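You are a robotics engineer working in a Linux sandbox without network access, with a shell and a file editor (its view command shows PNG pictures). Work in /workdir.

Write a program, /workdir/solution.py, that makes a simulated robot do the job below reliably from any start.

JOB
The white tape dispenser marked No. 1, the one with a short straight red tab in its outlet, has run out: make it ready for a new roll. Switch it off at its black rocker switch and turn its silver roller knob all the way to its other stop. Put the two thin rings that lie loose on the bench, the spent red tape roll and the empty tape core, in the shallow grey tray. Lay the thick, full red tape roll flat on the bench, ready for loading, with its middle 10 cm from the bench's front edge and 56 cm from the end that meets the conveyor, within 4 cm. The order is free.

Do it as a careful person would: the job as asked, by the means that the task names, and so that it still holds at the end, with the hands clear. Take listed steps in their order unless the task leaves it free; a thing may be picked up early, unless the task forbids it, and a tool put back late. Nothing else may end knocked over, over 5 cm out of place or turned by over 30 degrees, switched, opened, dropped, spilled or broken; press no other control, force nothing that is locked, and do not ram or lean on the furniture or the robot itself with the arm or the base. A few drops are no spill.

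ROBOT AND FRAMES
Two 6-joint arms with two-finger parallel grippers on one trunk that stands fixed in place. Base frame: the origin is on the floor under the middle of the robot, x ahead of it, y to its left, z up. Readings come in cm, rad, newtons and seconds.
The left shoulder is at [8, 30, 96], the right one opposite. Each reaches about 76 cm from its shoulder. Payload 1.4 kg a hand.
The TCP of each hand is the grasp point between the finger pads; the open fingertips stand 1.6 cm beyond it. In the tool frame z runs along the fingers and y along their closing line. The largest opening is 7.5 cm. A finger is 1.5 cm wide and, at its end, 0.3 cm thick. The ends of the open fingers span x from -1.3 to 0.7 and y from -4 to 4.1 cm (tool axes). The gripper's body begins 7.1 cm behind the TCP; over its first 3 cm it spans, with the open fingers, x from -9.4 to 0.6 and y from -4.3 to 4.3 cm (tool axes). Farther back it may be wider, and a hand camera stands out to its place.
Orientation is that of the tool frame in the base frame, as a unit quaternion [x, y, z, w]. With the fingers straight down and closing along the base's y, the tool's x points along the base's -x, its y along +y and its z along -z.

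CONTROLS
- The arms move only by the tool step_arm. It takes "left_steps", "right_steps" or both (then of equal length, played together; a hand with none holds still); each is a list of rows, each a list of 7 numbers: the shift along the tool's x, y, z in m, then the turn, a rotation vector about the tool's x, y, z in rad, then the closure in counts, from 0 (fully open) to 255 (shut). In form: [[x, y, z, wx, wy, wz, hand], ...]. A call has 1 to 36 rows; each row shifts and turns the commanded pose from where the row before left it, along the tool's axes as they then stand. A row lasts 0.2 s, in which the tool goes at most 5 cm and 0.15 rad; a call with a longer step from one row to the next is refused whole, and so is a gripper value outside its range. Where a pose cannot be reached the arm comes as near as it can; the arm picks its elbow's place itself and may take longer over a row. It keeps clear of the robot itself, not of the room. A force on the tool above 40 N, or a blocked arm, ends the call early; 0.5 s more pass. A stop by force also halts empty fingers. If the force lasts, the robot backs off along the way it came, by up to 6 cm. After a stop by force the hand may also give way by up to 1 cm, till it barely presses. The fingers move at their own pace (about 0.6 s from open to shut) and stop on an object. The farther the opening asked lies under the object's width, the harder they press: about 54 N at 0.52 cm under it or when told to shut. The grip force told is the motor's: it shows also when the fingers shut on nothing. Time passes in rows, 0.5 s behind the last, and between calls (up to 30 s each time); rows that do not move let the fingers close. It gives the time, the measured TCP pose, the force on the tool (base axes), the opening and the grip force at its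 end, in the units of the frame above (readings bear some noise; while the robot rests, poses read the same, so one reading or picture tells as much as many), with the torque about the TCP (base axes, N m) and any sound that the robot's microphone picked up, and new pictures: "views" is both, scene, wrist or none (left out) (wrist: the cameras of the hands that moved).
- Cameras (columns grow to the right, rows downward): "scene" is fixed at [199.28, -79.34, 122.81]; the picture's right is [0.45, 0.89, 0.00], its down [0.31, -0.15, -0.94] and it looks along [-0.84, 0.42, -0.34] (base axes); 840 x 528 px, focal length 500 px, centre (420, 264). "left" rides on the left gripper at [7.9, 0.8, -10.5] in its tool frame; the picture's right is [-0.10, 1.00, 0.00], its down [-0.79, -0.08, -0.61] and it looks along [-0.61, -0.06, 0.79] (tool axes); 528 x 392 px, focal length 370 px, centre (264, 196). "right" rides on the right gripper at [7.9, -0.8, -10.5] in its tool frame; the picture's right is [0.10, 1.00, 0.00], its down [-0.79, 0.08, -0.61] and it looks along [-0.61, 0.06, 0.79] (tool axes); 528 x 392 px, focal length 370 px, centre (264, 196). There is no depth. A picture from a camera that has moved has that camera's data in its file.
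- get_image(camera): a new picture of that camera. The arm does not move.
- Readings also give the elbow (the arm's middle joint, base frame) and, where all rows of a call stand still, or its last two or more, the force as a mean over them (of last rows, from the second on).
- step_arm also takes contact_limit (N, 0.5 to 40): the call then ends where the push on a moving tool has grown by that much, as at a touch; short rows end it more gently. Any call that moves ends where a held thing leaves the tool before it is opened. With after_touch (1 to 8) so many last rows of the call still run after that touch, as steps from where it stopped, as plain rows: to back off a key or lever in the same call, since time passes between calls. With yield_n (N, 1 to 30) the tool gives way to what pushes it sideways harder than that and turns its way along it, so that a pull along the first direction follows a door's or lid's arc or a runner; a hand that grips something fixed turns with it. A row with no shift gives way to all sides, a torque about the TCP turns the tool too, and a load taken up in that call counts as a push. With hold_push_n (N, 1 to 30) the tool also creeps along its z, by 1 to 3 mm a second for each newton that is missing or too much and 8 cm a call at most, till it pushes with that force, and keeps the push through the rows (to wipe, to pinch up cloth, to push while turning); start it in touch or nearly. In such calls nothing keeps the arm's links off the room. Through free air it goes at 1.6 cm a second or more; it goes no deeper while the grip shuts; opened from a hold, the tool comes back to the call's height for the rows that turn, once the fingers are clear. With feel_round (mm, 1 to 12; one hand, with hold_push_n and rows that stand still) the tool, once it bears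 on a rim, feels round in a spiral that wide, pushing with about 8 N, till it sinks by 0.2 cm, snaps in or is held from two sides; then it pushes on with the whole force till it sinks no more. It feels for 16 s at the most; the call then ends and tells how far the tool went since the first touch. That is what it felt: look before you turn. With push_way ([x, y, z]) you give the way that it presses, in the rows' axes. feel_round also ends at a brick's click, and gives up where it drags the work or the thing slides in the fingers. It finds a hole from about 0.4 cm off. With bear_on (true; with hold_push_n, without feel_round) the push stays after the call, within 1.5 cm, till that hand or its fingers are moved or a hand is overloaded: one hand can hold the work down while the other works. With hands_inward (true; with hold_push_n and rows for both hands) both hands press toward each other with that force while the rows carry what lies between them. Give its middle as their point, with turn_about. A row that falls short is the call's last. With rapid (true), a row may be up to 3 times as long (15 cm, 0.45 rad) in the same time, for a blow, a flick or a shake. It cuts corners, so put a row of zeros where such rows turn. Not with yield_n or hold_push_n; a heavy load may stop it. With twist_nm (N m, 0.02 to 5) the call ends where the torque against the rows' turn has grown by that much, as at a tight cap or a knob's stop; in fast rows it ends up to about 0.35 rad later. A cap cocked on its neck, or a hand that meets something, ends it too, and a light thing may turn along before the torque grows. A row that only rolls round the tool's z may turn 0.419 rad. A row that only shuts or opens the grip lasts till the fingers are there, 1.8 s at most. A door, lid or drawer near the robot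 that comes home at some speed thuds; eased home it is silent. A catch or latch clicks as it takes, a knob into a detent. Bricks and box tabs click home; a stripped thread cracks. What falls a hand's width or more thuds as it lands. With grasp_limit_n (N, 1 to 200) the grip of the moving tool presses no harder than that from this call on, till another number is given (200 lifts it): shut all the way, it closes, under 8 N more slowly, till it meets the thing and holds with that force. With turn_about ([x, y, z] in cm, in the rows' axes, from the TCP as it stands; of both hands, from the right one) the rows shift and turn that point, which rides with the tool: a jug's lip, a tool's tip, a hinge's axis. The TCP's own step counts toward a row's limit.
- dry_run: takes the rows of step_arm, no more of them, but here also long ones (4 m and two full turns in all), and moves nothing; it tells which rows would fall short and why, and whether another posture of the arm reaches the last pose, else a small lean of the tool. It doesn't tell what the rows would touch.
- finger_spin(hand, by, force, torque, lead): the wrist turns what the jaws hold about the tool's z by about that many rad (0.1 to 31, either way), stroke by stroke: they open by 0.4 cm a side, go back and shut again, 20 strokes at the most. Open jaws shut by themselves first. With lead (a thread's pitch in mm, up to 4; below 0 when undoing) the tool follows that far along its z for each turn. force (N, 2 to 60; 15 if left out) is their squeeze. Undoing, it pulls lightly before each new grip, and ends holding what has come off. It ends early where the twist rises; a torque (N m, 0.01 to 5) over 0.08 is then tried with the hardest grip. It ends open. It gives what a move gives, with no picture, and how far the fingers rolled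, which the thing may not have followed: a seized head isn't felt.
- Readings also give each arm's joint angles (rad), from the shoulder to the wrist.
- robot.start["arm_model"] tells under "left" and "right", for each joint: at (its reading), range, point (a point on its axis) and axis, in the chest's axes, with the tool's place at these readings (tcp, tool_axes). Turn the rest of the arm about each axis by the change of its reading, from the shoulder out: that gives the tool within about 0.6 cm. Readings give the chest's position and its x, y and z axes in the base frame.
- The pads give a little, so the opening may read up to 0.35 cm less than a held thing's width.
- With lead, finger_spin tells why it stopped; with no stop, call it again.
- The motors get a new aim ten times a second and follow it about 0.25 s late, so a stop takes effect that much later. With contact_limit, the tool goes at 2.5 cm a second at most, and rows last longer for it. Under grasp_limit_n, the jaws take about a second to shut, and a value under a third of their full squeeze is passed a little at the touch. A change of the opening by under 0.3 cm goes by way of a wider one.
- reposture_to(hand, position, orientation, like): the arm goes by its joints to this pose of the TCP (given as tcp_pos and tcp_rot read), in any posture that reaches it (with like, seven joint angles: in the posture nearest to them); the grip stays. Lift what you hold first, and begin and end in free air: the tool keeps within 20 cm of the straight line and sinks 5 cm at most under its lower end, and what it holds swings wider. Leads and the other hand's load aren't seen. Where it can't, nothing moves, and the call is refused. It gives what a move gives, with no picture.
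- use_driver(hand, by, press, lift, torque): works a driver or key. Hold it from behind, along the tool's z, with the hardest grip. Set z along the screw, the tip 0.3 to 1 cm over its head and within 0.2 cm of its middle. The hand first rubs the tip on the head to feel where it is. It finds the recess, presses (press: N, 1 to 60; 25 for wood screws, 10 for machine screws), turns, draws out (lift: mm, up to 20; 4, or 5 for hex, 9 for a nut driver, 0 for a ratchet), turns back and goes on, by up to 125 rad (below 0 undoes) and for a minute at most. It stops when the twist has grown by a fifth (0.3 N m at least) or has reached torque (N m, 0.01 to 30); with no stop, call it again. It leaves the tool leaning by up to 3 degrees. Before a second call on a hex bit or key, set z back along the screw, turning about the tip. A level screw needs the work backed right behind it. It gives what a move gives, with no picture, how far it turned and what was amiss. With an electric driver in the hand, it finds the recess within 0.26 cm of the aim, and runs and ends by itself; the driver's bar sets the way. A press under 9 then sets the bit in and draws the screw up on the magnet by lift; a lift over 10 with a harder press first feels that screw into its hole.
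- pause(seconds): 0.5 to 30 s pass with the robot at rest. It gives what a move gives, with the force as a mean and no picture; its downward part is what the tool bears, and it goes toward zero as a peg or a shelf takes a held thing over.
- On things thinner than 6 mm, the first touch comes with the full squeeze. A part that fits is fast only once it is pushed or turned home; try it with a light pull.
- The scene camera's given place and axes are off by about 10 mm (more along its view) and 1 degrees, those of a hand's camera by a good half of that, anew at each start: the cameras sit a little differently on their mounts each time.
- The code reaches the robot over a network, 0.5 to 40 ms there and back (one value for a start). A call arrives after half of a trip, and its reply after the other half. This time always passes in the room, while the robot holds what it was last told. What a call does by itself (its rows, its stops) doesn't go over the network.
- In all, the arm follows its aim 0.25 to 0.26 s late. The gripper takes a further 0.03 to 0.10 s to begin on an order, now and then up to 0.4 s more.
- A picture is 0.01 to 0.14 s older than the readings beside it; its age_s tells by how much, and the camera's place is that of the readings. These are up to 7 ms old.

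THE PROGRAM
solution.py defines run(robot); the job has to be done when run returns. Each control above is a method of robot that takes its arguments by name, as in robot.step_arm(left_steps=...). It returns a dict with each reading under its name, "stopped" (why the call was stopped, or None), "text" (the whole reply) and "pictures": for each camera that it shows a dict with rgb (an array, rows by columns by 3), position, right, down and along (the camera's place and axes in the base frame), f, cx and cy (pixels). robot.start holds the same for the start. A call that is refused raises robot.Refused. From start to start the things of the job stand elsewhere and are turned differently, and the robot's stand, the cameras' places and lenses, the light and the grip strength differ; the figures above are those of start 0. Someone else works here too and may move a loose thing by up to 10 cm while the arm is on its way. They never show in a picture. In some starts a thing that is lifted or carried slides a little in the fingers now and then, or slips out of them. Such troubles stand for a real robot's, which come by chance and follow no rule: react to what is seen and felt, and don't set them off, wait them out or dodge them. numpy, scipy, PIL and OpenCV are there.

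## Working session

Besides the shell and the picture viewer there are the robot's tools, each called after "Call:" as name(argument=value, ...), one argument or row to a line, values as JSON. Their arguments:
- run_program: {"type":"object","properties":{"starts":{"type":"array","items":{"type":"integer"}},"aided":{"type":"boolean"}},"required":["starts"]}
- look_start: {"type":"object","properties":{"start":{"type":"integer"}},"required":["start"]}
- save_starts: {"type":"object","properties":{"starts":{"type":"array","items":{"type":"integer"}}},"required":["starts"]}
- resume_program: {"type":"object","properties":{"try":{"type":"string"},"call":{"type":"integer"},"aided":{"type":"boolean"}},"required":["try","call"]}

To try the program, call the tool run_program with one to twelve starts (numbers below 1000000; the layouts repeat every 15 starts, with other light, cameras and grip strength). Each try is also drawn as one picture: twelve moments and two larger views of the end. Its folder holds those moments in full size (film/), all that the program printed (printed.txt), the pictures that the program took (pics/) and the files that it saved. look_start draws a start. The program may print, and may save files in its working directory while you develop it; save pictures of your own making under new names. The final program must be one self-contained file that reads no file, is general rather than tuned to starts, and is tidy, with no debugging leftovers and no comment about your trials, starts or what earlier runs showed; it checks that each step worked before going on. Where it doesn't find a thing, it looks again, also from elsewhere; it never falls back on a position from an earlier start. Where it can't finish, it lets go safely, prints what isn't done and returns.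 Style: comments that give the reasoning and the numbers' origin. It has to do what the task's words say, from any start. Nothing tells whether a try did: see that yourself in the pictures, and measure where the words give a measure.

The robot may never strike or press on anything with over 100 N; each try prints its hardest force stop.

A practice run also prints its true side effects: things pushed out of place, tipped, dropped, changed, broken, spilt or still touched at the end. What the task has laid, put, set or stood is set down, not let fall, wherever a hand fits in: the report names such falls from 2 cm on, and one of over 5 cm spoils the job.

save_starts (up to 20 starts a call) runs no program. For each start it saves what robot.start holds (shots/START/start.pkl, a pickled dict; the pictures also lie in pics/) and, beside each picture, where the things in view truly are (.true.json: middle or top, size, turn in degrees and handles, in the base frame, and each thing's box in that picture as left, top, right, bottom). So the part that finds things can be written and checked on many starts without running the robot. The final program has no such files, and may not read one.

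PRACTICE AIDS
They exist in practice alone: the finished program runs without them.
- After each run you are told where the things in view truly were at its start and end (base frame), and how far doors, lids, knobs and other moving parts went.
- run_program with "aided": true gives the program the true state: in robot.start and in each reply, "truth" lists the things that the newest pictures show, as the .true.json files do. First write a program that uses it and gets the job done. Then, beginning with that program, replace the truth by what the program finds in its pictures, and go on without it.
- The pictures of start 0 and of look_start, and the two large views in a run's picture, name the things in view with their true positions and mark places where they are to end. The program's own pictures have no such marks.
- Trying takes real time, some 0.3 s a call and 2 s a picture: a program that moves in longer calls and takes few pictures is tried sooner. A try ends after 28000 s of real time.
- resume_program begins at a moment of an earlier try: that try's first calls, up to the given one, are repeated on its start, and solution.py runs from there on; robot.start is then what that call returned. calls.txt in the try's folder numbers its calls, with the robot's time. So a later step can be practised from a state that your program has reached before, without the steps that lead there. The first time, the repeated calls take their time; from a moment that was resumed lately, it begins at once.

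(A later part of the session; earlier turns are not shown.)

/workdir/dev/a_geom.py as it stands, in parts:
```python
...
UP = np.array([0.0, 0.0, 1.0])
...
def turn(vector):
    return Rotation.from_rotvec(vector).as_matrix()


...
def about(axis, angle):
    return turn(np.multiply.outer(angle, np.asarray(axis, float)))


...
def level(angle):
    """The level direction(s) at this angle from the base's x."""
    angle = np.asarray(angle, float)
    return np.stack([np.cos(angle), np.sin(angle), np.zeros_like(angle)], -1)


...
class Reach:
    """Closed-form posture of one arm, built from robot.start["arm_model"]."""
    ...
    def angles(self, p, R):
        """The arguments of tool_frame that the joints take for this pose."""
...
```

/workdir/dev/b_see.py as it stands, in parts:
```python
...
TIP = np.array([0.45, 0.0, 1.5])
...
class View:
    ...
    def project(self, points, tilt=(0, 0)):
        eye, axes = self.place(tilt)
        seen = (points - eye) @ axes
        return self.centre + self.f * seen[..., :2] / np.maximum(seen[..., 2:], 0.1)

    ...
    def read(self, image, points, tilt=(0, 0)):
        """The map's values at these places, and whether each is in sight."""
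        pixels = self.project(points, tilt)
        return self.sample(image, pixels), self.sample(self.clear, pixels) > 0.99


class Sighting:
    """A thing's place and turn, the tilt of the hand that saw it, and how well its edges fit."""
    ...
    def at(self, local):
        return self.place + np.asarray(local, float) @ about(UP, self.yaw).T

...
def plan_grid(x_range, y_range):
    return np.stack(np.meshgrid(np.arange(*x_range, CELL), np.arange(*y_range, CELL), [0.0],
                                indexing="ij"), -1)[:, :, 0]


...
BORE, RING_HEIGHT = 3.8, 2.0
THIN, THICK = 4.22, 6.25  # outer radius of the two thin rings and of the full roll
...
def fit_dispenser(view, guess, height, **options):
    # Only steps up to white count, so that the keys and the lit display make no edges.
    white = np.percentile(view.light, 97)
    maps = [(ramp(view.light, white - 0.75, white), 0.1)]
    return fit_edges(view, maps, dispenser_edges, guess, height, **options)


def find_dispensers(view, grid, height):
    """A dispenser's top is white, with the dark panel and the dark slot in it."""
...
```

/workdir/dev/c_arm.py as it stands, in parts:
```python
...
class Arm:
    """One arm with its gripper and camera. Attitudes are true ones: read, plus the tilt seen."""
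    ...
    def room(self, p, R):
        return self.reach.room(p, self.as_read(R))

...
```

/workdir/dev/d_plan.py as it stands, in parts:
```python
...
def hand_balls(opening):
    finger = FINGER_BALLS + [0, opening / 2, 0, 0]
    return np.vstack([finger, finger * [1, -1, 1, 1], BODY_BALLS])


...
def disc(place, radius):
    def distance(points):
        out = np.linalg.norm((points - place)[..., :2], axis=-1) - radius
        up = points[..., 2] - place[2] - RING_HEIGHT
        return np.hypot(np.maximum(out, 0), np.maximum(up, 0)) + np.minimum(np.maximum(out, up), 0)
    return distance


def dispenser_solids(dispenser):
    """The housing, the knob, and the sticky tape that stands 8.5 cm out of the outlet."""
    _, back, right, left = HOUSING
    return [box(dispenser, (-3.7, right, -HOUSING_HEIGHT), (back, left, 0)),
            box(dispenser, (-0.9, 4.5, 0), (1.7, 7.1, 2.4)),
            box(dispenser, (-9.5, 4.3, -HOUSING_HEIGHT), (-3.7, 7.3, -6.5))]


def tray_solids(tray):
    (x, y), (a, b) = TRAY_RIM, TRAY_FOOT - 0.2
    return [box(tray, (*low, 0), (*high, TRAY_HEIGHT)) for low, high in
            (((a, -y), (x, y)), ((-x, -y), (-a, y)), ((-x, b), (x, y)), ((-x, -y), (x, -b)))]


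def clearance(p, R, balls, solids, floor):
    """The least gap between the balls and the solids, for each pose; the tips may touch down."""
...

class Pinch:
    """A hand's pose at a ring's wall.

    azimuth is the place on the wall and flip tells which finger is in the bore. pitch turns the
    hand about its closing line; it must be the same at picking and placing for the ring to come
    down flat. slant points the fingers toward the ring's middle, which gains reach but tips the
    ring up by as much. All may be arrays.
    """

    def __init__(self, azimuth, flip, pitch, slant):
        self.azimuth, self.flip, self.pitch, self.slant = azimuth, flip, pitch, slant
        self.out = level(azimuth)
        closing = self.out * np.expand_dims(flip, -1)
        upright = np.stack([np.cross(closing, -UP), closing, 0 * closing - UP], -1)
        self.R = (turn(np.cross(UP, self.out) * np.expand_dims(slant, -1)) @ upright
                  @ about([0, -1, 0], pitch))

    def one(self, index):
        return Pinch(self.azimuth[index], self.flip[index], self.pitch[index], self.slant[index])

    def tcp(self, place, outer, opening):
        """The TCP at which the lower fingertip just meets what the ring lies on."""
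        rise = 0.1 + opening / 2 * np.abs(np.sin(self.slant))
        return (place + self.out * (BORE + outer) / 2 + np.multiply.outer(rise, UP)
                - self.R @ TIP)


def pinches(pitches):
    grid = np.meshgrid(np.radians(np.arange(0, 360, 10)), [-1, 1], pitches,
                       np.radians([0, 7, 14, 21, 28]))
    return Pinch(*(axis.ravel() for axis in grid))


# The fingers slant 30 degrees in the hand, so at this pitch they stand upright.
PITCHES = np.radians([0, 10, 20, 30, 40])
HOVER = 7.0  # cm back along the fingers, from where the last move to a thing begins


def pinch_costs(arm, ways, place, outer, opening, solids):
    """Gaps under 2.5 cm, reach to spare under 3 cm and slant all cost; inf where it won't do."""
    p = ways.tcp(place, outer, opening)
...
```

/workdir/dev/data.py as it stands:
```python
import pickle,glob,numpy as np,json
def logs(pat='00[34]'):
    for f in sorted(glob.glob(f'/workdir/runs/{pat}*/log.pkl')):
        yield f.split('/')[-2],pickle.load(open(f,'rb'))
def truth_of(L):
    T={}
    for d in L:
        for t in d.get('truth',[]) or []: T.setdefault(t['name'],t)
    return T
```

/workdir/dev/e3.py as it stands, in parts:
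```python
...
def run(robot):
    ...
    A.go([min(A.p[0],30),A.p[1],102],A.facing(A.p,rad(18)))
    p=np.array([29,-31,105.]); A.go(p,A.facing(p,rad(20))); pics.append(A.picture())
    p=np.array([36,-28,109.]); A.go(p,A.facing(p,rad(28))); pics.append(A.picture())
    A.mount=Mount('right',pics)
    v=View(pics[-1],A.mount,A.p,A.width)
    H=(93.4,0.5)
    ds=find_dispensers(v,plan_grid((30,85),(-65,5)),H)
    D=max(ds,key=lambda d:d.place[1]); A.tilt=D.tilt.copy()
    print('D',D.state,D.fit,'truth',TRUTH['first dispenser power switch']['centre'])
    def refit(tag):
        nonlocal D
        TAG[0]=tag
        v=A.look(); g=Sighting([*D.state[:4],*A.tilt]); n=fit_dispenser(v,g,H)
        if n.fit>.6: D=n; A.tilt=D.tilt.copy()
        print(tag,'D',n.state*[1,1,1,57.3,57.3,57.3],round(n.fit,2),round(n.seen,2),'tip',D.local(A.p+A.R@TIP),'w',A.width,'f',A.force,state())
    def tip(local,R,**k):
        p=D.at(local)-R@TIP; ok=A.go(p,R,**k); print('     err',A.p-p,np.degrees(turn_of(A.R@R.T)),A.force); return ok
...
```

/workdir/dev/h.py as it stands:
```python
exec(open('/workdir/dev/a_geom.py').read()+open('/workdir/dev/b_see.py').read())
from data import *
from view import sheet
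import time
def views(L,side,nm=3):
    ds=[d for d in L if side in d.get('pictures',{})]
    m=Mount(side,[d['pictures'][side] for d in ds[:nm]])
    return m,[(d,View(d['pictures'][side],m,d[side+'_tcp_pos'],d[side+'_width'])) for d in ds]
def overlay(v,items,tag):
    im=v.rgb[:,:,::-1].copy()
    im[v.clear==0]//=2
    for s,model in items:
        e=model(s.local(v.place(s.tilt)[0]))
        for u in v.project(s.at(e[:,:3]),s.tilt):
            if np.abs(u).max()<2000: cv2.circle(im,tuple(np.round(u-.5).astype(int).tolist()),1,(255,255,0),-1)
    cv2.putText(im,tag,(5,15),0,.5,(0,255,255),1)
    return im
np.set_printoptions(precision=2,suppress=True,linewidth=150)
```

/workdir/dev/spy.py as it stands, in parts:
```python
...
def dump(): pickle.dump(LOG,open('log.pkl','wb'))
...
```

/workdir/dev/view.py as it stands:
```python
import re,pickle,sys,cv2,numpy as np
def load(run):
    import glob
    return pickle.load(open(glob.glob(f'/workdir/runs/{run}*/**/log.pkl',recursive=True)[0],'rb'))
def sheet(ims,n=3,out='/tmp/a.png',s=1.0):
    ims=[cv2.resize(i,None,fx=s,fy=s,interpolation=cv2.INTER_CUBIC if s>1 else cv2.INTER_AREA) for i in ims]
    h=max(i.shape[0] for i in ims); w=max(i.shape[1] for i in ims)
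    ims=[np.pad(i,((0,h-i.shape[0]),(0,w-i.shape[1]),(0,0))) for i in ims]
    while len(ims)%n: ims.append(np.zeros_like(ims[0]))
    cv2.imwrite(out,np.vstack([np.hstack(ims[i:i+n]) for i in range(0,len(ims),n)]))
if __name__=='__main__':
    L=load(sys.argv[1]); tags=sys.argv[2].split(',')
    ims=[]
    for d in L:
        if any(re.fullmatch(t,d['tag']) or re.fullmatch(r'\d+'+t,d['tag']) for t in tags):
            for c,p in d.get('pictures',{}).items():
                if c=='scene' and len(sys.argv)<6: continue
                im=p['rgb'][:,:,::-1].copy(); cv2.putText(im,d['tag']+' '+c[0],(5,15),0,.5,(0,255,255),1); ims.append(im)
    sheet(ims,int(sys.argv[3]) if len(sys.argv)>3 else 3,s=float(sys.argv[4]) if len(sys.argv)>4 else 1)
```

View /tmp/a.png

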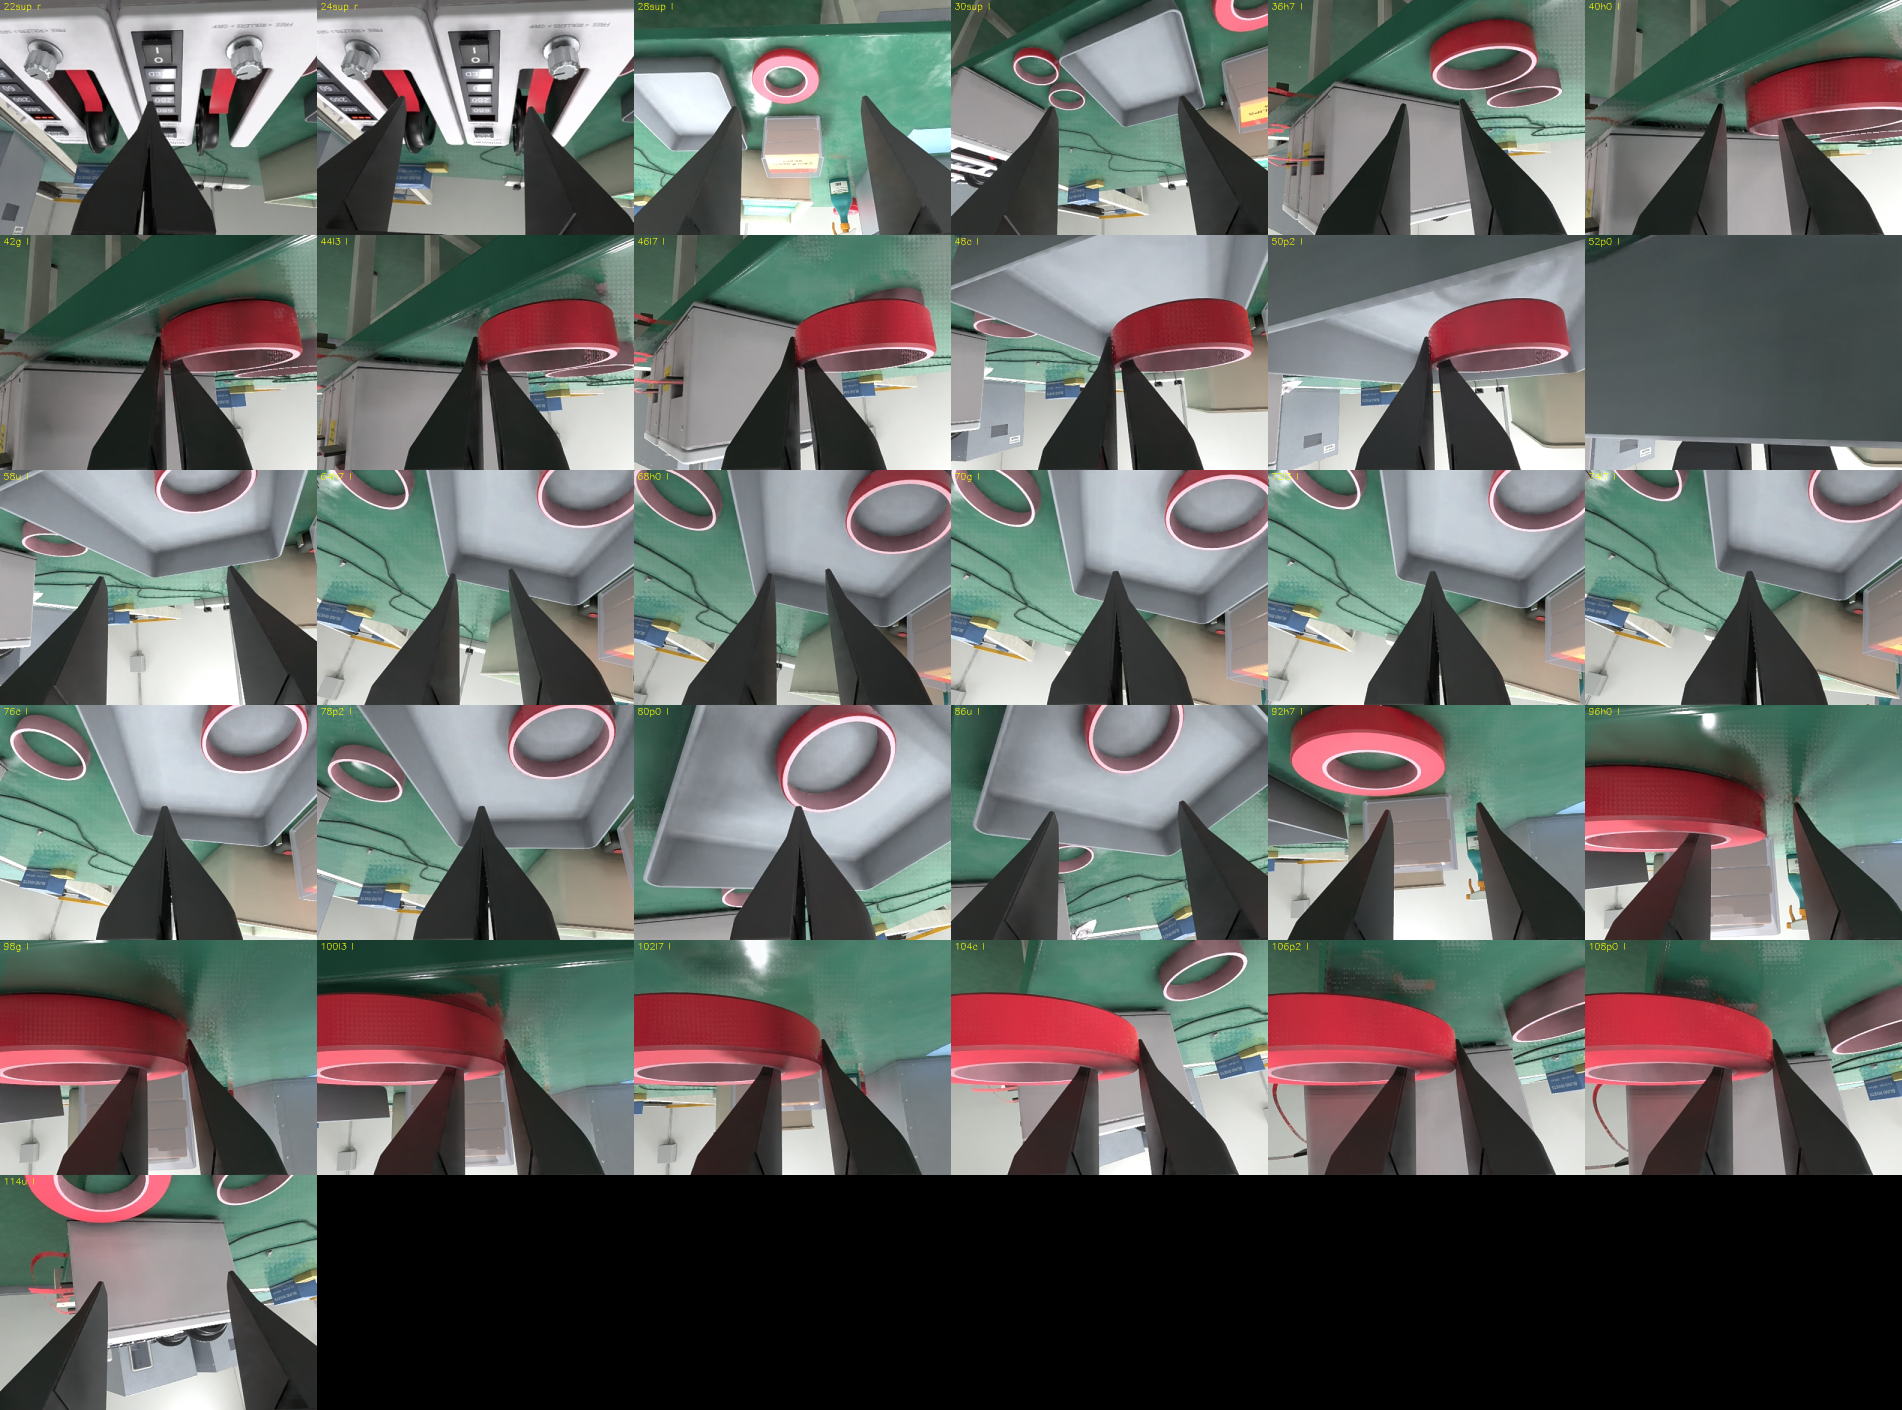

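```bash
cd /workdir/dev
cat > fr.py <<'E'
from h import *
import sys
import matplotlib; matplotlib.use('Agg'); import matplotlib.pyplot as plt
E
python -c "import matplotlib" ; cat > fr.py <<'E'
from h import *
import sys
def joints(self,p,R):
    heading, lean, side, roll = np.moveaxis(self.angles(p, R), -1, 0)
    wrist = p + R @ self.wrist
    out = (np.linalg.norm(wrist[..., :2] - self.foot, axis=-1)- self.link * np.sin(lean) - self.shoulder[0])
    rise = wrist[..., 2] + self.link * np.cos(lean) - self.shoulder[1]
    span = np.hypot(out, rise)
    bend = np.arccos(np.clip((span ** 2 - self.upper ** 2 - self.fore ** 2)/ (2 * self.upper * self.fore), -1, 1))
    shoulder = np.pi / 2 - np.arctan2(rise, out) - np.arctan2(self.fore * np.sin(bend), self.upper + self.fore * np.cos(bend))
    elbow = bend + self.straight
    return np.array([heading,shoulder,elbow,np.pi - lean - shoulder - elbow,side,roll])
st=pickle.load(open('../shots/0/start.pkl','rb'))
for n,L in logs(sys.argv[1]):
  for side in ['right','left']:
    K=Reach(st,side)
    pose=lambda d:(np.array(d[side+'_tcp_pos']),Rotation.from_quat(d[side+'_tcp_rot']).as_matrix())
    p,R=pose(L[0]); qp=joints(K,p,R); k=0
    for d in L[1:]:
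        rows=d['kw'].get(side+'_steps')
        if not rows: continue
        for r in rows: p=p+R@np.array(r[:3])*100; R=R@turn(r[3:6])
        qm=joints(K,*pose(d)); k+=1
        if np.abs(np.array(rows)[:,:6]).max()>0:
            print(side[0],d['tag'],'dq',np.round(100*(qm-qp)).astype(int),'cmd-meas',np.round(1000*(joints(K,p,R)-qm)).astype(int),'dp',p-pose(d)[0],round(float(K.room(p,R)),1))
        qp=qm
        if d['stopped'] or K.room(p,R)<0: break
E
python fr.py 00[67]
```

```text
r 1 dq [ -1 -36 -20  25   1   0] cmd-meas [ 3 -8 -5  7  2  5] dp [-0.11  0.12  0.31] 3.4
r 2 dq [-3 -5 -9 10  0  1] cmd-meas [ -4  -2 -10   2   1   0] dp [ 0.09 -0.09  0.32] 2.4
r 4 dq [ 10  17 -26  -4   0   0] cmd-meas [  3  19 -27   2  -1  -4] dp [0.56 0.1  0.27] 2.8
r 6 dq [ -8  64 -57   2   0  -1] cmd-meas [  4  28 -41  22  -4   2] dp [ 0.32  0.11 -0.1 ] 2.5
r 8s8 dq [  0   3  10 -12   0   0] cmd-meas [ 2  9  8 -7  0  3] dp [ 0.05  0.12 -0.6 ] 3.9
r 12s4c dq [  1  -1  13 -10   0   0] cmd-meas [  2 -11   1  -3  -1   4] dp [0.06 0.07 0.49] 4.9
r 14s3 dq [ 0 -2  3 -3 -1  1] cmd-meas [  6 -14   8  -8  -6   5] dp [-0.01  0.2   0.42] 5.3
r 16s2 dq [ 1 -1  8 -7  0  0] cmd-meas [  5  -6  15 -15  -9   6] dp [ 0.02  0.1  -0.1 ] 6.1
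r 18s0 dq [  0   0 -17  16  -1   0] cmd-meas [  3  15 -14  10  -3   2] dp [ 0.08  0.09 -0.28] 4.3
r 21sup dq [ 16   2  -3   8 -22  54] cmd-meas [  8   4  -1   3 -14  12] dp [-0.03  0.17 -0.16] 3.6
r 23k5 dq [ 1  0  9 -6 -3  1] cmd-meas [  5 -16  15 -15  -7   4] dp [0.01 0.14 0.34] 4.4
r 25k3 dq [  0  -3  12 -12   0   0] cmd-meas [  3 -16  10  -7  -2   3] dp [-0.07  0.1   0.44] 5.5
r 29kg dq [  -9   -2    4   -4   50 -110] cmd-meas [  3  -1 -17  21   9 -13] dp [-0.1   0.22  0.46] 5.6
r 32kt dq [  0   1 -21  20   1   0] cmd-meas [  3  16 -13   6   1  -3] dp [ 0.16  0.14 -0.33] 3.7
r 34ku dq [  7   6  -3   1 -47 109] cmd-meas [ 8 -7  3 -1 -8  8] dp [-0.06  0.23  0.22] 3.6
r 36k5 dq [ 2 -3 10 -6 -3  2] cmd-meas [  6 -16  15 -13  -8   7] dp [-0.03  0.14  0.3 ] 4.4
r 38k3 dq [  0  -2  11 -10   0   1] cmd-meas [  3 -17  19 -20  -7   2] dp [0.03 0.05 0.27] 5.4
r 42kg dq [ -10   -1    1   -1   50 -110] cmd-meas [  4  -3  -6   0  12 -10] dp [0.13 0.33 0.32] 5.5
r 45kt dq [  0   1 -21  19   0   0] cmd-meas [  4  16 -14   9   3  -3] dp [ 0.11  0.22 -0.28] 3.6
r 47ku dq [  8   6  -3   1 -46 109] cmd-meas [  7  -9   4  -4 -10   5] dp [-0.03  0.18  0.31] 3.6
r 49k5 dq [ 1 -3 10 -7 -3  1] cmd-meas [  8 -18  19 -14 -16   9] dp [-0.07  0.13  0.3 ] 4.4
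r 51k3 dq [  0  -2  12 -11  -1   1] cmd-meas [  6 -15  11  -8 -10   5] dp [-0.06  0.12  0.37] 5.4
r 55kg dq [  -9   -3    4   -3   50 -109] cmd-meas [  3   3 -19   8  15 -18] dp [0.27 0.35 0.44] 5.6
r 58kt dq [  0   1 -21  19   1  -1] cmd-meas [  2  19 -22  10   2  -4] dp [ 0.26  0.14 -0.2 ] 3.7
r 61ku dq [  0   5  -4  -1 -25  61] cmd-meas [  6   4   5  -3 -10   8] dp [-0.    0.14 -0.3 ] 4.0
r 1 dq [ -1 -36 -20  26   0   0] cmd-meas [  2 -12  -3   2   4   7] dp [-0.05  0.15  0.34] 3.4
r 2 dq [-3 -7 -8  9  0  1] cmd-meas [ -3   1 -13   6   4   4] dp [0.08 0.   0.32] 2.4
r 4 dq [ 10  17 -28  -3   0   1] cmd-meas [  2  18 -27   0   0  -5] dp [0.57 0.08 0.3 ] 2.8
r 6 dq [ -8  64 -58   2  -1  -2] cmd-meas [  2  17 -21   7  -4   2] dp [ 0.29  0.03 -0.12] 2.5
r 9s8 dq [  0   0  14 -15   0   0] cmd-meas [ 2 18 -2 -1 -4  2] dp [ 0.13  0.01 -0.72] 4.1
r 11s4 dq [ 0  0 10 -8 -1  0] cmd-meas [  0   2  16 -13  -4   3] dp [-0.03 -0.04 -0.51] 5.0
r 13s3 dq [ 0 -1  8 -7  0  0] cmd-meas [ 0 -6  6 -6 -7  3] dp [-0.   -0.1   0.12] 5.7
r 15s2 dq [ 0 -2  3 -3  0  0] cmd-meas [  4  -2  14 -15 -13   3] dp [ 0.03 -0.04 -0.26] 6.0
r 17s0 dq [ 0  0  1 -1  0  0] cmd-meas [  2   3  17 -18 -11   3] dp [ 0.03 -0.06 -0.54] 6.2
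r 19s0 dq [ 0  0  0 -1  0  0] cmd-meas [  3   4  23 -22 -13   3] dp [-0.04 -0.07 -0.76] 6.3
r 21s0 dq [  0   1 -16  15  -1   0] cmd-meas [  3  19 -22  15  -7   3] dp [ 0.13  0.05 -0.26] 4.4
r 25sup dq [  0 -73  68  13  -1   2] cmd-meas [ 0 -7  6 11 -1  4] dp [-0.41  0.01 -0.04] 3.1
l 26sup dq [  0 -46  10  14   0   0] cmd-meas [-4 -3 -9 11 -1 -1] dp [-0.06 -0.14  0.3 ] 3.4
l 27sup dq [  5  10 -20   5   0   0] cmd-meas [  7  10 -17   7  -3   0] dp [0.21 0.18 0.14] 2.9
l 29sup dq [-46  23 -32   0  -1  -1] cmd-meas [ 1  7 -4 -1  1  7] dp [ 0.16  0.03 -0.13] 3.0
l 32sup dq [-33  25  17 -74   3  -3] cmd-meas [-7 11 -7 -3  3  1] dp [-0.07 -0.38 -0.26] 8.0
l 35h12 dq [  0  22  -8 -14   0   0] cmd-meas [ 1 11 -9 -6 -2  3] dp [ 0.21 -0.17 -0.23] 7.0
l 37h7 dq [  0  14 -15   0   0   0] cmd-meas [  2  16 -11  -4  -3   4] dp [ 0.21 -0.06 -0.45] 5.2
l 39h3 dq [  1  17 -21   3  -1   0] cmd-meas [ 4 11  1  0 -6  2] dp [-0.09  0.26 -0.74] 3.2
l 43g dq [ 0 -9 15 -3  0  0] cmd-meas [  0 -32  28  -7  -4   1] dp [-0.15  0.08  0.96] 4.9
l 45l3 dq [  0 -20  12   8   0   0] cmd-meas [ -1 -27  24  -6  -2   1] dp [-0.25  0.13  0.69] 6.2
l 47l7 dq [ 35 -19  28  -9   0   0] cmd-meas [  1 -22  17 -12  -3   4] dp [-0.06  0.02  0.64] 9.9
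l 49c dq [  0  24 -19  -6   0   1] cmd-meas [  1   8   2 -19  -2   3] dp [ 0.22 -0.07 -0.31] 7.0
l 51p2 dq [ 0  6  0 -7  0  0] cmd-meas [ 1 17 -2 -2  0  1] dp [-0.12  0.14 -0.86] 7.0
l 55o dq [  0 -10   9   1   0   0] cmd-meas [  0 -14   5  12   0   1] dp [-0.2   0.11  0.43] 8.4
l 56o dq [  0 -23   6  16   0   0] cmd-meas [  0 -14   4  15   3  -3] dp [-0.33  0.17  0.35] 9.3
l 60u dq [  -1   59 -117   80   -1  -53] cmd-meas [ -109    55   -38   486    -9 -1535] dp [  9.84 -14.65   4.12] -22.2Traceback (most recent call last):
  File "<string>", line 1, in <module>
    import matplotlib
ModuleNotFoundError: No module named 'matplotlib'
```

```bash
cd /workdir/dev; python - <<'E'
s=open('d_plan.py').read()
s=s[:s.index('class Pinch:')]+'''class Pinch:
    """A hand's attitude at a ring's wall.

    azimuth is the place on the wall. flip tells which finger is in the bore, and pitch turns the
    hand about its closing line; these two must be the same at picking and placing for the ring
    to come down flat. slant points the fingers toward the ring's middle, which gains reach but
    tips the held ring up by as much. All may be arrays.
    """

    def __init__(self, flip, pitch, azimuth, slant):
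        self.flip, self.pitch, self.azimuth, self.slant = flip, pitch, azimuth, slant
        self.out = level(azimuth)
        closing = self.out * np.expand_dims(flip, -1)
        upright = np.stack([np.cross(closing, -UP), closing, 0 * closing - UP], -1)
        self.R = (turn(np.cross(UP, self.out) * np.expand_dims(slant, -1)) @ upright
                  @ about([0, -1, 0], pitch))

    def __getitem__(self, which):
        return Pinch(self.flip[which], self.pitch[which], self.azimuth[which], self.slant[which])

    def tcp(self, place, radius, opening):
        """The TCP with the tips this far from the ring's middle and the lower one on the floor."""
        rise = 0.1 + opening / 2 * np.sin(self.slant)
        return place + self.out * radius + np.multiply.outer(rise, UP) - self.R @ TIP

    def load(self, outer):
        """The held ring as balls in the tool's axes."""
        flat, wall = Pinch(self.flip, self.pitch, 0.0, 0.0), (BORE + outer) / 2
        points = (outer - 1) * level(np.linspace(0, 2 * np.pi, 20, endpoint=False)) + UP
        return np.column_stack([(points - flat.tcp(0, wall, 0)) @ flat.R, np.full(20, 1.2)])


def pinches(flips, pitches, slants):
    grid = np.meshgrid(flips, pitches, np.radians(np.arange(0, 360, 10)), slants, indexing="ij")
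    return Pinch(*(axis.ravel() for axis in grid))


# The fingers slant 30 degrees in the hand, so at that pitch they stand upright.
PITCHES = np.radians([0, 10, 20, 30, 40])
SLANTS = np.radians([0, 7, 14, 21, 28])
LIFT = 7.5  # cm: over the tray's wall, with room for the joints' lag


def way_up(arm, p):
    """The reach shrinks by 0.3 cm with each cm of height, so lifting draws in as much."""
    return UP - 0.3 * level(arm.reach.heading(p))


def pose_costs(arm, p, R, balls, solids, floor):
    """The cost of coming down to these poses: gaps and spare reach under 2.5 cm count."""
    costs = np.full(len(p), np.inf)
    room = np.minimum(arm.room(p, R), arm.room(p + LIFT * way_up(arm, p), R) + 0.5)
    ok = room > 0.7
    p, R = p[ok], R[ok]
    gap = np.min([clearance(p + rise * way_up(arm, p), R, balls, solids, floor)
                  for rise in (0, 2.5, 5, LIFT)], 0)
    roll = arm.reach.angles(p, R)[:, 3]  # counts a little, as it takes time to unwind
    costs[ok] = np.where(gap > 0.6, np.maximum(2.5 - gap, 0) ** 2
                         + 0.4 * np.maximum(2.5 - room[ok], 0) ** 2 + 0.1 * roll ** 2, np.inf)
    return costs


def pinch_costs(arm, ways, place, outer, opening, solids):
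    p = ways.tcp(place, (BORE + outer) / 2, opening)
    return (pose_costs(arm, p, ways.R, hand_balls(opening), solids, place[2])
            + (ways.slant / 0.25) ** 2 + (ways.pitch - 0.5) ** 2)
'''
open('d_plan.py','w').write(s)
E
cat > st3.py <<'E'
from h import *
exec(open('c_arm.py').read()+open('d_plan.py').read())
def truth(s):
    th={}
    for c in ['scene','right','left']:
        for t in json.load(open(f'/workdir/shots/{s}/pics/000_{c}.true.json'))['things']: th.setdefault(t['name'],t)
    return th
class Rb: pass
W=pinches([-1,1],PITCHES,SLANTS)
def d(P): return f'[f{P.flip} p{np.degrees(P.pitch):.0f} a{np.degrees(P.azimuth):.0f} s{np.degrees(P.slant):.0f}]'
for s in [0,3,5,8,9,10,11,14]:
    rb=Rb(); rb.start=pickle.load(open(f'../shots/{s}/start.pkl','rb'))
    T=truth(s); b=T['bench dispenser corner']['top']; goal=np.array([b[0]-44,b[1]+3,78])
    D=Sighting([b[0]-51.8,b[1]-19.1,93.4,np.radians(8),0,0]); tray=Sighting([*T['waste tray']['centre'][:2],78,0,0,0])
    pl=lambda n:np.array([*T[n]['centre'][:2],78])
    fixed=dispenser_solids(D)+tray_solids(tray)
    print('start',s,b)
    for side in ['left','right']:
        A=Arm(rb,side); t=time.time()
        spots=[tray.at([x,y,.4]) for x in (-7,-5,-3,-1,1) for y in (-3.75,0,3.75)]
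        pc=np.array([pinch_costs(A,W,q,THIN,1.6,fixed) for q in spots])
        print(' ',side,'spots f-1',pc[:,W.flip<0].min(1).round(1),'f+1',pc[:,W.flip>0].min(1).round(1),round(time.time()-t,1))
        for name,place,outer,sol,pcs in [('spent',pl('spent tape roll'),THIN,[disc(pl('empty tape core'),THIN)],pc.min(0)),('core',pl('empty tape core'),THIN,[],pc.min(0)),('roll',pl('tape roll'),THICK,[],pinch_costs(A,W,goal,THICK,3.7,fixed))]:
            a=pinch_costs(A,W,place,outer,outer-1,fixed+sol).reshape(10,-1); c=pcs.reshape(10,-1)
            k=(a.min(1)+c.min(1)).argmin(); n=a.shape[1]
            print('    ',name,a[k].min().round(1),d(W[k*n+a[k].argmin()]),c[k].min().round(1),d(W[k*n+c[k].argmin()]),' best alone',a.min().round(1),c.min().round(1))
E
python st3.py
```

```text
start 0 [103.0, -12.0, 78.0]
  left spots f-1 [inf 0.3 0.  2.3 0.  0.  3.1 0.4 0.1 2.1 0.9 0.3 2.7 1.5 0.5] f+1 [0.  0.2 inf 0.  0.  2.5 0.4 0.4 3.3 2.  1.3 2.8 2.7 2.8 3.7] 0.2
     spent 0.3 [f-1 p30 a200 s7] 0.0 [f-1 p30 a250 s0]  best alone 0.2 0.0
     core 5.1 [f-1 p40 a180 s28] 0.2 [f-1 p40 a270 s0]  best alone 5.1 0.0
     roll 0.2 [f-1 p40 a240 s0] 0.5 [f-1 p40 a210 s7]  best alone 0.0 0.5
  right spots f-1 [inf 1.4 1.7 inf 3.  3.3 inf 4.6 4.1 inf inf 8.2 inf inf inf] f+1 [3.9 inf inf 3.  inf inf 3.2 inf inf 2.3 4.6 inf 3.3 4.8 inf] 0.1
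     spent 0.2 [f-1 p40 a250 s0] 1.4 [f-1 p40 a280 s0]  best alone 0.1 1.4
     core 0.7 [f1 p40 a120 s0] 2.3 [f1 p40 a160 s14]  best alone 0.7 1.4
     roll inf [f-1 p0 a0 s0] inf [f-1 p0 a0 s0]  best alone inf 0.3
start 3 [98.0, -12.0, 78.0]
  left spots f-1 [inf 0.2 0.  2.3 0.  0.  0.5 0.1 0.  0.5 0.3 0.1 1.3 0.4 0.1] f+1 [0.  0.  0.3 0.  0.  1.3 0.1 0.2 1.5 0.4 0.4 1.9 1.2 0.6 2.3] 0.3
     spent 0.0 [f-1 p30 a210 s0] 0.0 [f-1 p30 a250 s0]  best alone 0.0 0.0
     core 1.3 [f-1 p40 a180 s14] 0.2 [f-1 p40 a270 s0]  best alone 1.3 0.0
     roll 0.2 [f-1 p40 a240 s0] 0.2 [f-1 p40 a220 s0]  best alone 0.0 0.2
  right spots f-1 [inf 0.4 0.4 inf 0.3 0.4 inf 0.7 1.2 inf 5.6 4.4 inf 5.7 inf] f+1 [1.5 3.5 inf 0.3 2.1 3.9 0.4 1.5 6.9 0.4 1.4 5.1 0.4 2.  inf] 0.1
     spent 0.2 [f1 p40 a120 s0] 0.3 [f1 p40 a100 s0]  best alone 0.0 0.3
     core 0.7 [f1 p40 a120 s0] 0.3 [f1 p40 a100 s0]  best alone 0.7 0.3
     roll inf [f-1 p0 a0 s0] inf [f-1 p0 a0 s0]  best alone inf 0.4
start 5 [103.0, -7.0, 78.0]
  left spots f-1 [inf 0.2 0.  2.3 0.  0.  1.2 0.4 0.2 1.3 0.8 0.3 2.3 1.3 0.3] f+1 [0.  0.1 inf 0.  0.  2.4 0.4 0.4 1.6 1.2 1.3 1.6 2.2 1.3 2.9] 0.3
     spent 0.0 [f-1 p30 a230 s0] 0.0 [f-1 p30 a250 s0]  best alone 0.0 0.0
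     core 2.4 [f-1 p40 a190 s14] 0.2 [f-1 p40 a270 s0]  best alone 2.4 0.0
     roll 0.2 [f-1 p40 a230 s0] 0.2 [f-1 p40 a220 s0]  best alone 0.0 0.2
  right spots f-1 [inf inf inf inf inf inf inf inf inf inf inf inf inf inf inf] f+1 [inf inf inf inf inf inf inf inf inf inf inf inf  8. inf inf] 0.0
     spent 0.2 [f1 p40 a130 s0] 8.0 [f1 p40 a170 s28]  best alone 0.0 8.0
     core 0.8 [f1 p40 a120 s0] 8.0 [f1 p40 a170 s28]  best alone 0.8 8.0
     roll inf [f-1 p0 a0 s0] inf [f-1 p0 a0 s0]  best alone inf 0.8
start 8 [108.0, -2.0, 78.0]
  left spots f-1 [inf 1.2 0.6 3.3 0.2 0.2 4.5 0.5 0.4 6.4 5.5 2.5 inf 5.  3. ] f+1 [0.4 0.7 inf 0.2 0.2 3.3 0.5 0.4 4.9 4.9 5.4 7.2 7.6 5.7 8.5] 0.1
     spent 0.2 [f-1 p40 a240 s0] 0.2 [f-1 p40 a270 s0]  best alone 0.0 0.2
     core 6.9 [f-1 p40 a180 s28] 0.2 [f-1 p40 a270 s0]  best alone 6.9 0.2
     roll 0.2 [f-1 p40 a230 s0] 0.2 [f-1 p40 a220 s0]  best alone 0.0 0.2
  right spots f-1 [inf inf inf inf inf inf inf inf inf inf inf inf inf inf inf] f+1 [inf inf inf inf inf inf inf inf inf inf inf inf inf inf inf] 0.0
     spent inf [f-1 p0 a0 s0] inf [f-1 p0 a0 s0]  best alone 0.2 inf
     core inf [f-1 p0 a0 s0] inf [f-1 p0 a0 s0]  best alone inf inf
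     roll inf [f-1 p0 a0 s0] inf [f-1 p0 a0 s0]  best alone inf 1.5
start 9 [103.0, -2.0, 78.0]
  left spots f-1 [inf 0.2 0.  2.4 0.  0.  1.  0.4 0.1 1.3 0.4 0.2 1.4 1.1 0.4] f+1 [0.  0.  inf 0.  0.  2.4 0.3 0.4 1.1 0.9 0.5 1.5 1.2 1.2 1.6] 0.3
     spent 0.0 [f-1 p30 a220 s0] 0.0 [f-1 p30 a260 s0]  best alone 0.0 0.0
     core 1.4 [f-1 p40 a180 s14] 0.2 [f-1 p40 a270 s0]  best alone 1.4 0.0
     roll 0.2 [f-1 p40 a260 s0] 0.2 [f-1 p40 a220 s0]  best alone 0.0 0.2
  right spots f-1 [inf inf inf inf inf inf inf inf inf inf inf inf inf inf inf] f+1 [inf inf inf inf inf inf inf inf inf inf inf inf inf inf inf] 0.0
     spent inf [f-1 p0 a0 s0] inf [f-1 p0 a0 s0]  best alone 0.0 inf
     core inf [f-1 p0 a0 s0] inf [f-1 p0 a0 s0]  best alone 4.5 inf
     roll inf [f-1 p0 a0 s0] inf [f-1 p0 a0 s0]  best alone inf 1.0
start 10 [108.0, -12.0, 78.0]
  left spots f-1 [inf 1.2 0.8 3.3 0.2 0.2 4.6 0.8 0.4 5.7 3.4 1.3 inf 4.3 1.6] f+1 [0.4 0.5 inf 0.2 0.2 3.4 0.6 0.5 inf 4.5 5.4 7.1 inf 5.5 8.1] 0.1
     spent 1.1 [f-1 p40 a200 s14] 0.2 [f-1 p40 a270 s0]  best alone 1.1 0.2
     core inf [f-1 p0 a0 s0] 6.0 [f-1 p0 a170 s28]  best alone inf 0.2
     roll 0.2 [f-1 p40 a270 s0] 4.4 [f-1 p40 a200 s21]  best alone 0.0 4.4
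  right spots f-1 [inf inf inf inf inf inf inf inf inf inf inf inf inf inf inf] f+1 [inf inf inf inf inf inf inf inf inf inf inf inf inf inf inf] 0.0
     spent inf [f-1 p0 a0 s0] inf [f-1 p0 a0 s0]  best alone 0.0 inf
     core inf [f-1 p0 a0 s0] inf [f-1 p0 a0 s0]  best alone 4.7 inf
     roll inf [f-1 p0 a0 s0] inf [f-1 p0 a0 s0]  best alone inf 0.6
start 11 [98.0, -12.0, 78.0]
  left spots f-1 [inf 0.2 0.  2.3 0.  0.  0.4 0.1 0.  0.5 0.3 0.1 1.3 0.4 0.1] f+1 [0.  0.  0.2 0.  0.  1.3 0.1 0.2 1.5 0.4 0.4 1.9 1.2 0.6 2.3] 0.3
     spent 0.0 [f-1 p30 a210 s0] 0.0 [f-1 p30 a250 s0]  best alone 0.0 0.0
     core 1.3 [f-1 p40 a180 s14] 0.2 [f-1 p40 a270 s0]  best alone 1.3 0.0
     roll 0.3 [f-1 p40 a210 s0] 0.2 [f-1 p40 a220 s0]  best alone 0.0 0.2
  right spots f-1 [inf 0.4 0.4 inf 0.3 0.4 inf 0.7 1.2 inf 5.6 4.4 inf 5.7 inf] f+1 [1.5 3.5 inf 0.3 2.1 3.9 0.4 1.5 6.9 0.4 1.4 5.1 0.4 2.  inf] 0.1
     spent 0.2 [f1 p40 a130 s0] 0.3 [f1 p40 a100 s0]  best alone 0.2 0.3
     core 0.7 [f1 p40 a120 s0] 0.3 [f1 p40 a100 s0]  best alone 0.7 0.3
     roll inf [f-1 p0 a0 s0] inf [f-1 p0 a0 s0]  best alone inf 0.4
start 14 [98.0, -7.0, 78.0]
  left spots f-1 [0.8 0.1 0.  1.8 0.  0.  0.2 0.1 0.  0.2 0.1 0.1 0.5 0.1 0.1] f+1 [0.  0.  0.2 0.  0.  0.2 0.  0.1 0.4 0.  0.  0.5 0.1 0.1 0.7] 0.4
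     spent 0.0 [f1 p30 a50 s0] 0.0 [f1 p30 a70 s0]  best alone 0.0 0.0
     core 0.4 [f1 p40 a100 s0] 0.2 [f1 p40 a80 s0]  best alone 0.4 0.0
     roll 0.2 [f-1 p40 a280 s0] 0.2 [f-1 p40 a220 s0]  best alone 0.0 0.2
  right spots f-1 [inf 1.6 1.5 inf 3.  3.2 inf 4.5 4.4 inf inf 8.4 inf inf inf] f+1 [4.7 inf inf 3.  inf inf 1.4 3.9 inf 1.1 3.8 inf 2.1 4.4 inf] 0.1
     spent 0.2 [f1 p40 a130 s0] 1.1 [f1 p40 a160 s7]  best alone 0.0 1.1
     core 0.2 [f1 p40 a120 s0] 1.1 [f1 p40 a160 s7]  best alone 0.1 1.1
     roll inf [f-1 p0 a0 s0] inf [f-1 p0 a0 s0]  best alone inf 0.0
```

```bash
cd /workdir/dev; cat > t6.py <<'E'
from h import *
ims=[]
for n,L in logs('004_start[17]*'):
    for d in L:
        if d['tag'] in('rA','rE','lA','lB','lC'):
            im=d['pictures'][d['side']]['rgb'][:260,:,::-1].copy(); cv2.putText(im,n[4:]+d['tag'],(5,15),0,.5,(0,255,255),1); ims.append(im)
sheet(ims,5,s=.72)
E
python t6.py
```

```text
(no output)
```

View /tmp/a.png

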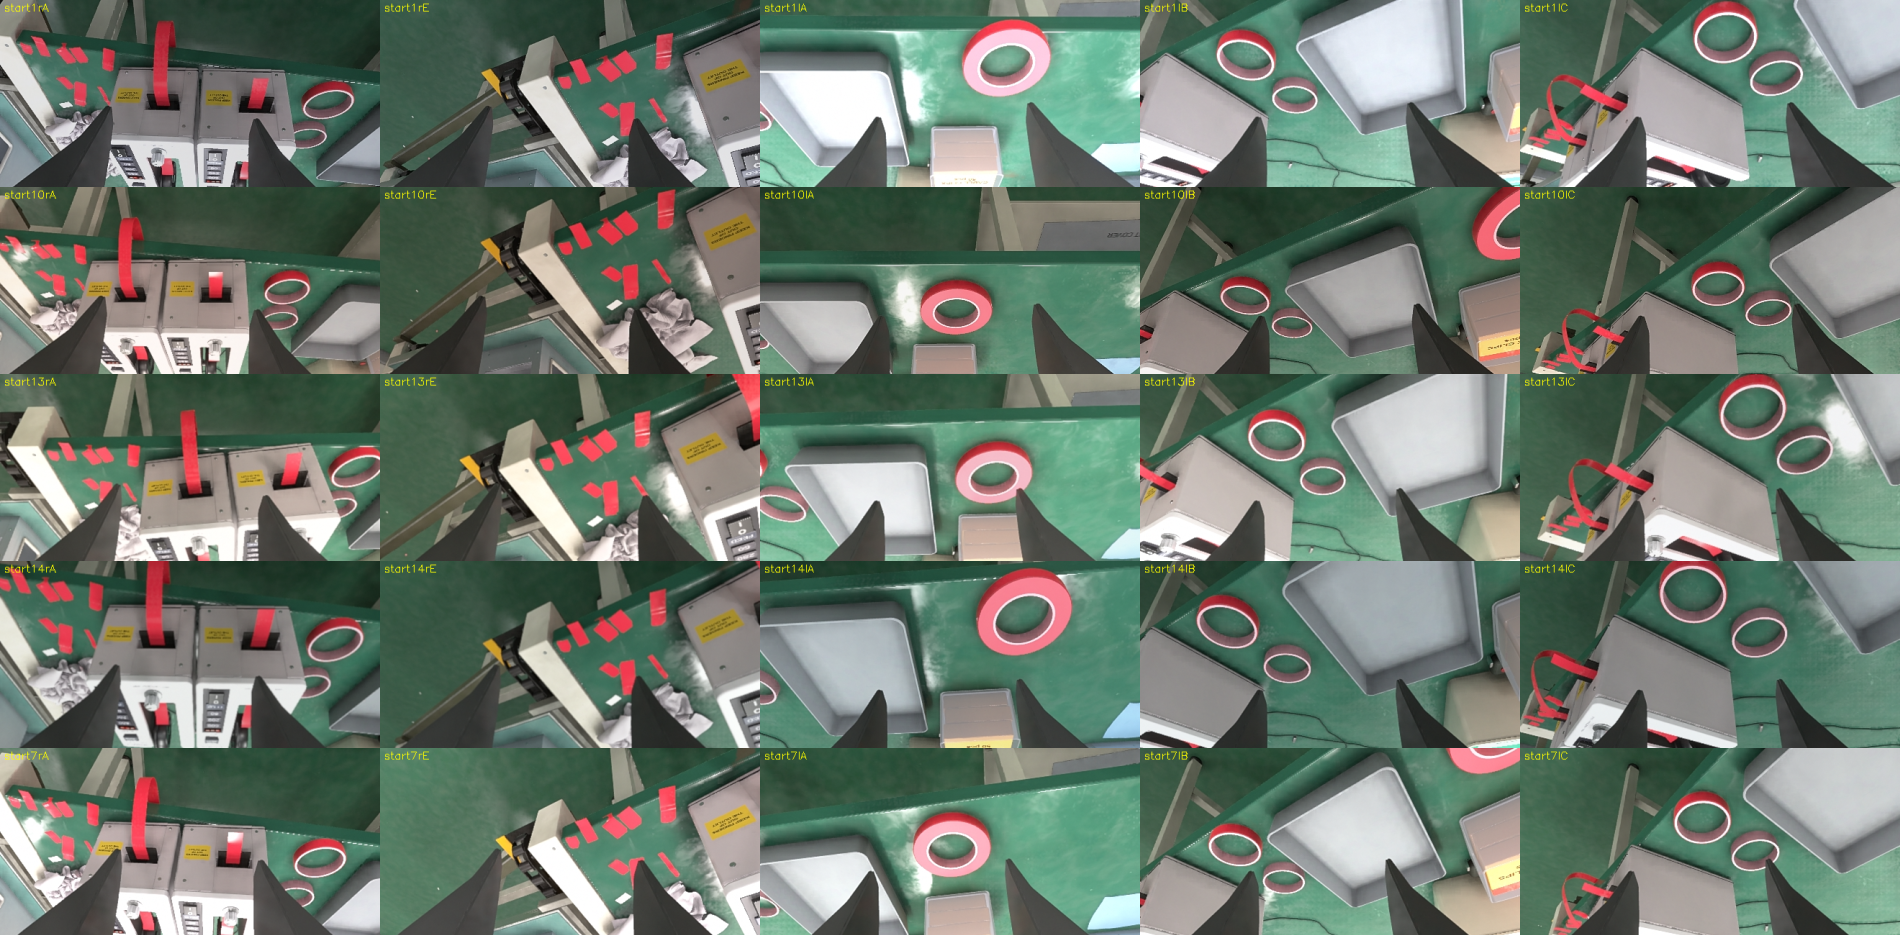

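```bash
cd /workdir/dev; cat > t7.py <<'E'
from h import *
ims=[]
def patch(v,D,c,r,n=110):
    a=np.linspace(r,-r,n); P=np.stack([*np.meshgrid(a,a,indexing='ij'),np.zeros((n,n))],-1)+c
    px=v.project(D.at(P),D.tilt)
    return cv2.remap(v.rgb[:,:,::-1].copy(),(px-.5).astype(np.float32),None,cv2.INTER_CUBIC)
out=[]
for n,L in logs('00[3467]'):
    m,vs=views(L,'right'); T=truth_of(L); c=T['first dispenser power switch']['centre']; tilt=None
    for d,v in vs:
        t=d['tag'].lstrip('0123456789')
        if t in('rB',) or d['tag']=='5': tilt=max(find_dispensers(v,plan_grid((30,85),(-65,5)),(93.4,.5)),key=lambda d:d.place[1]); D=tilt
        if t in('rS','rK','rK2','s4','sup','ku','end') :
            D=fit_dispenser(v,D,(93.4,.5))
            a=np.vstack([patch(v,D,[0,0,.6],1.5),patch(v,D,[.41,5.8,2.3],1.5)]); cv2.putText(a,n[-2:]+t,(2,10),0,.4,(0,255,255),1); ims.append(a)
            tt={x['name']:x for x in d['truth']}
            out.append((n,t,v,D,tt['first dispenser power switch']['now'] if 'first dispenser power switch' in tt else None,tt['first dispenser roller knob']['now']))
sheet(ims,16)
pickle.dump([(a,b,vars(v),D.state,c,d) for a,b,v,D,c,d in out],open('/tmp/dv.pkl','wb'))
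E
python t7.py
```

```text
(no output)
```

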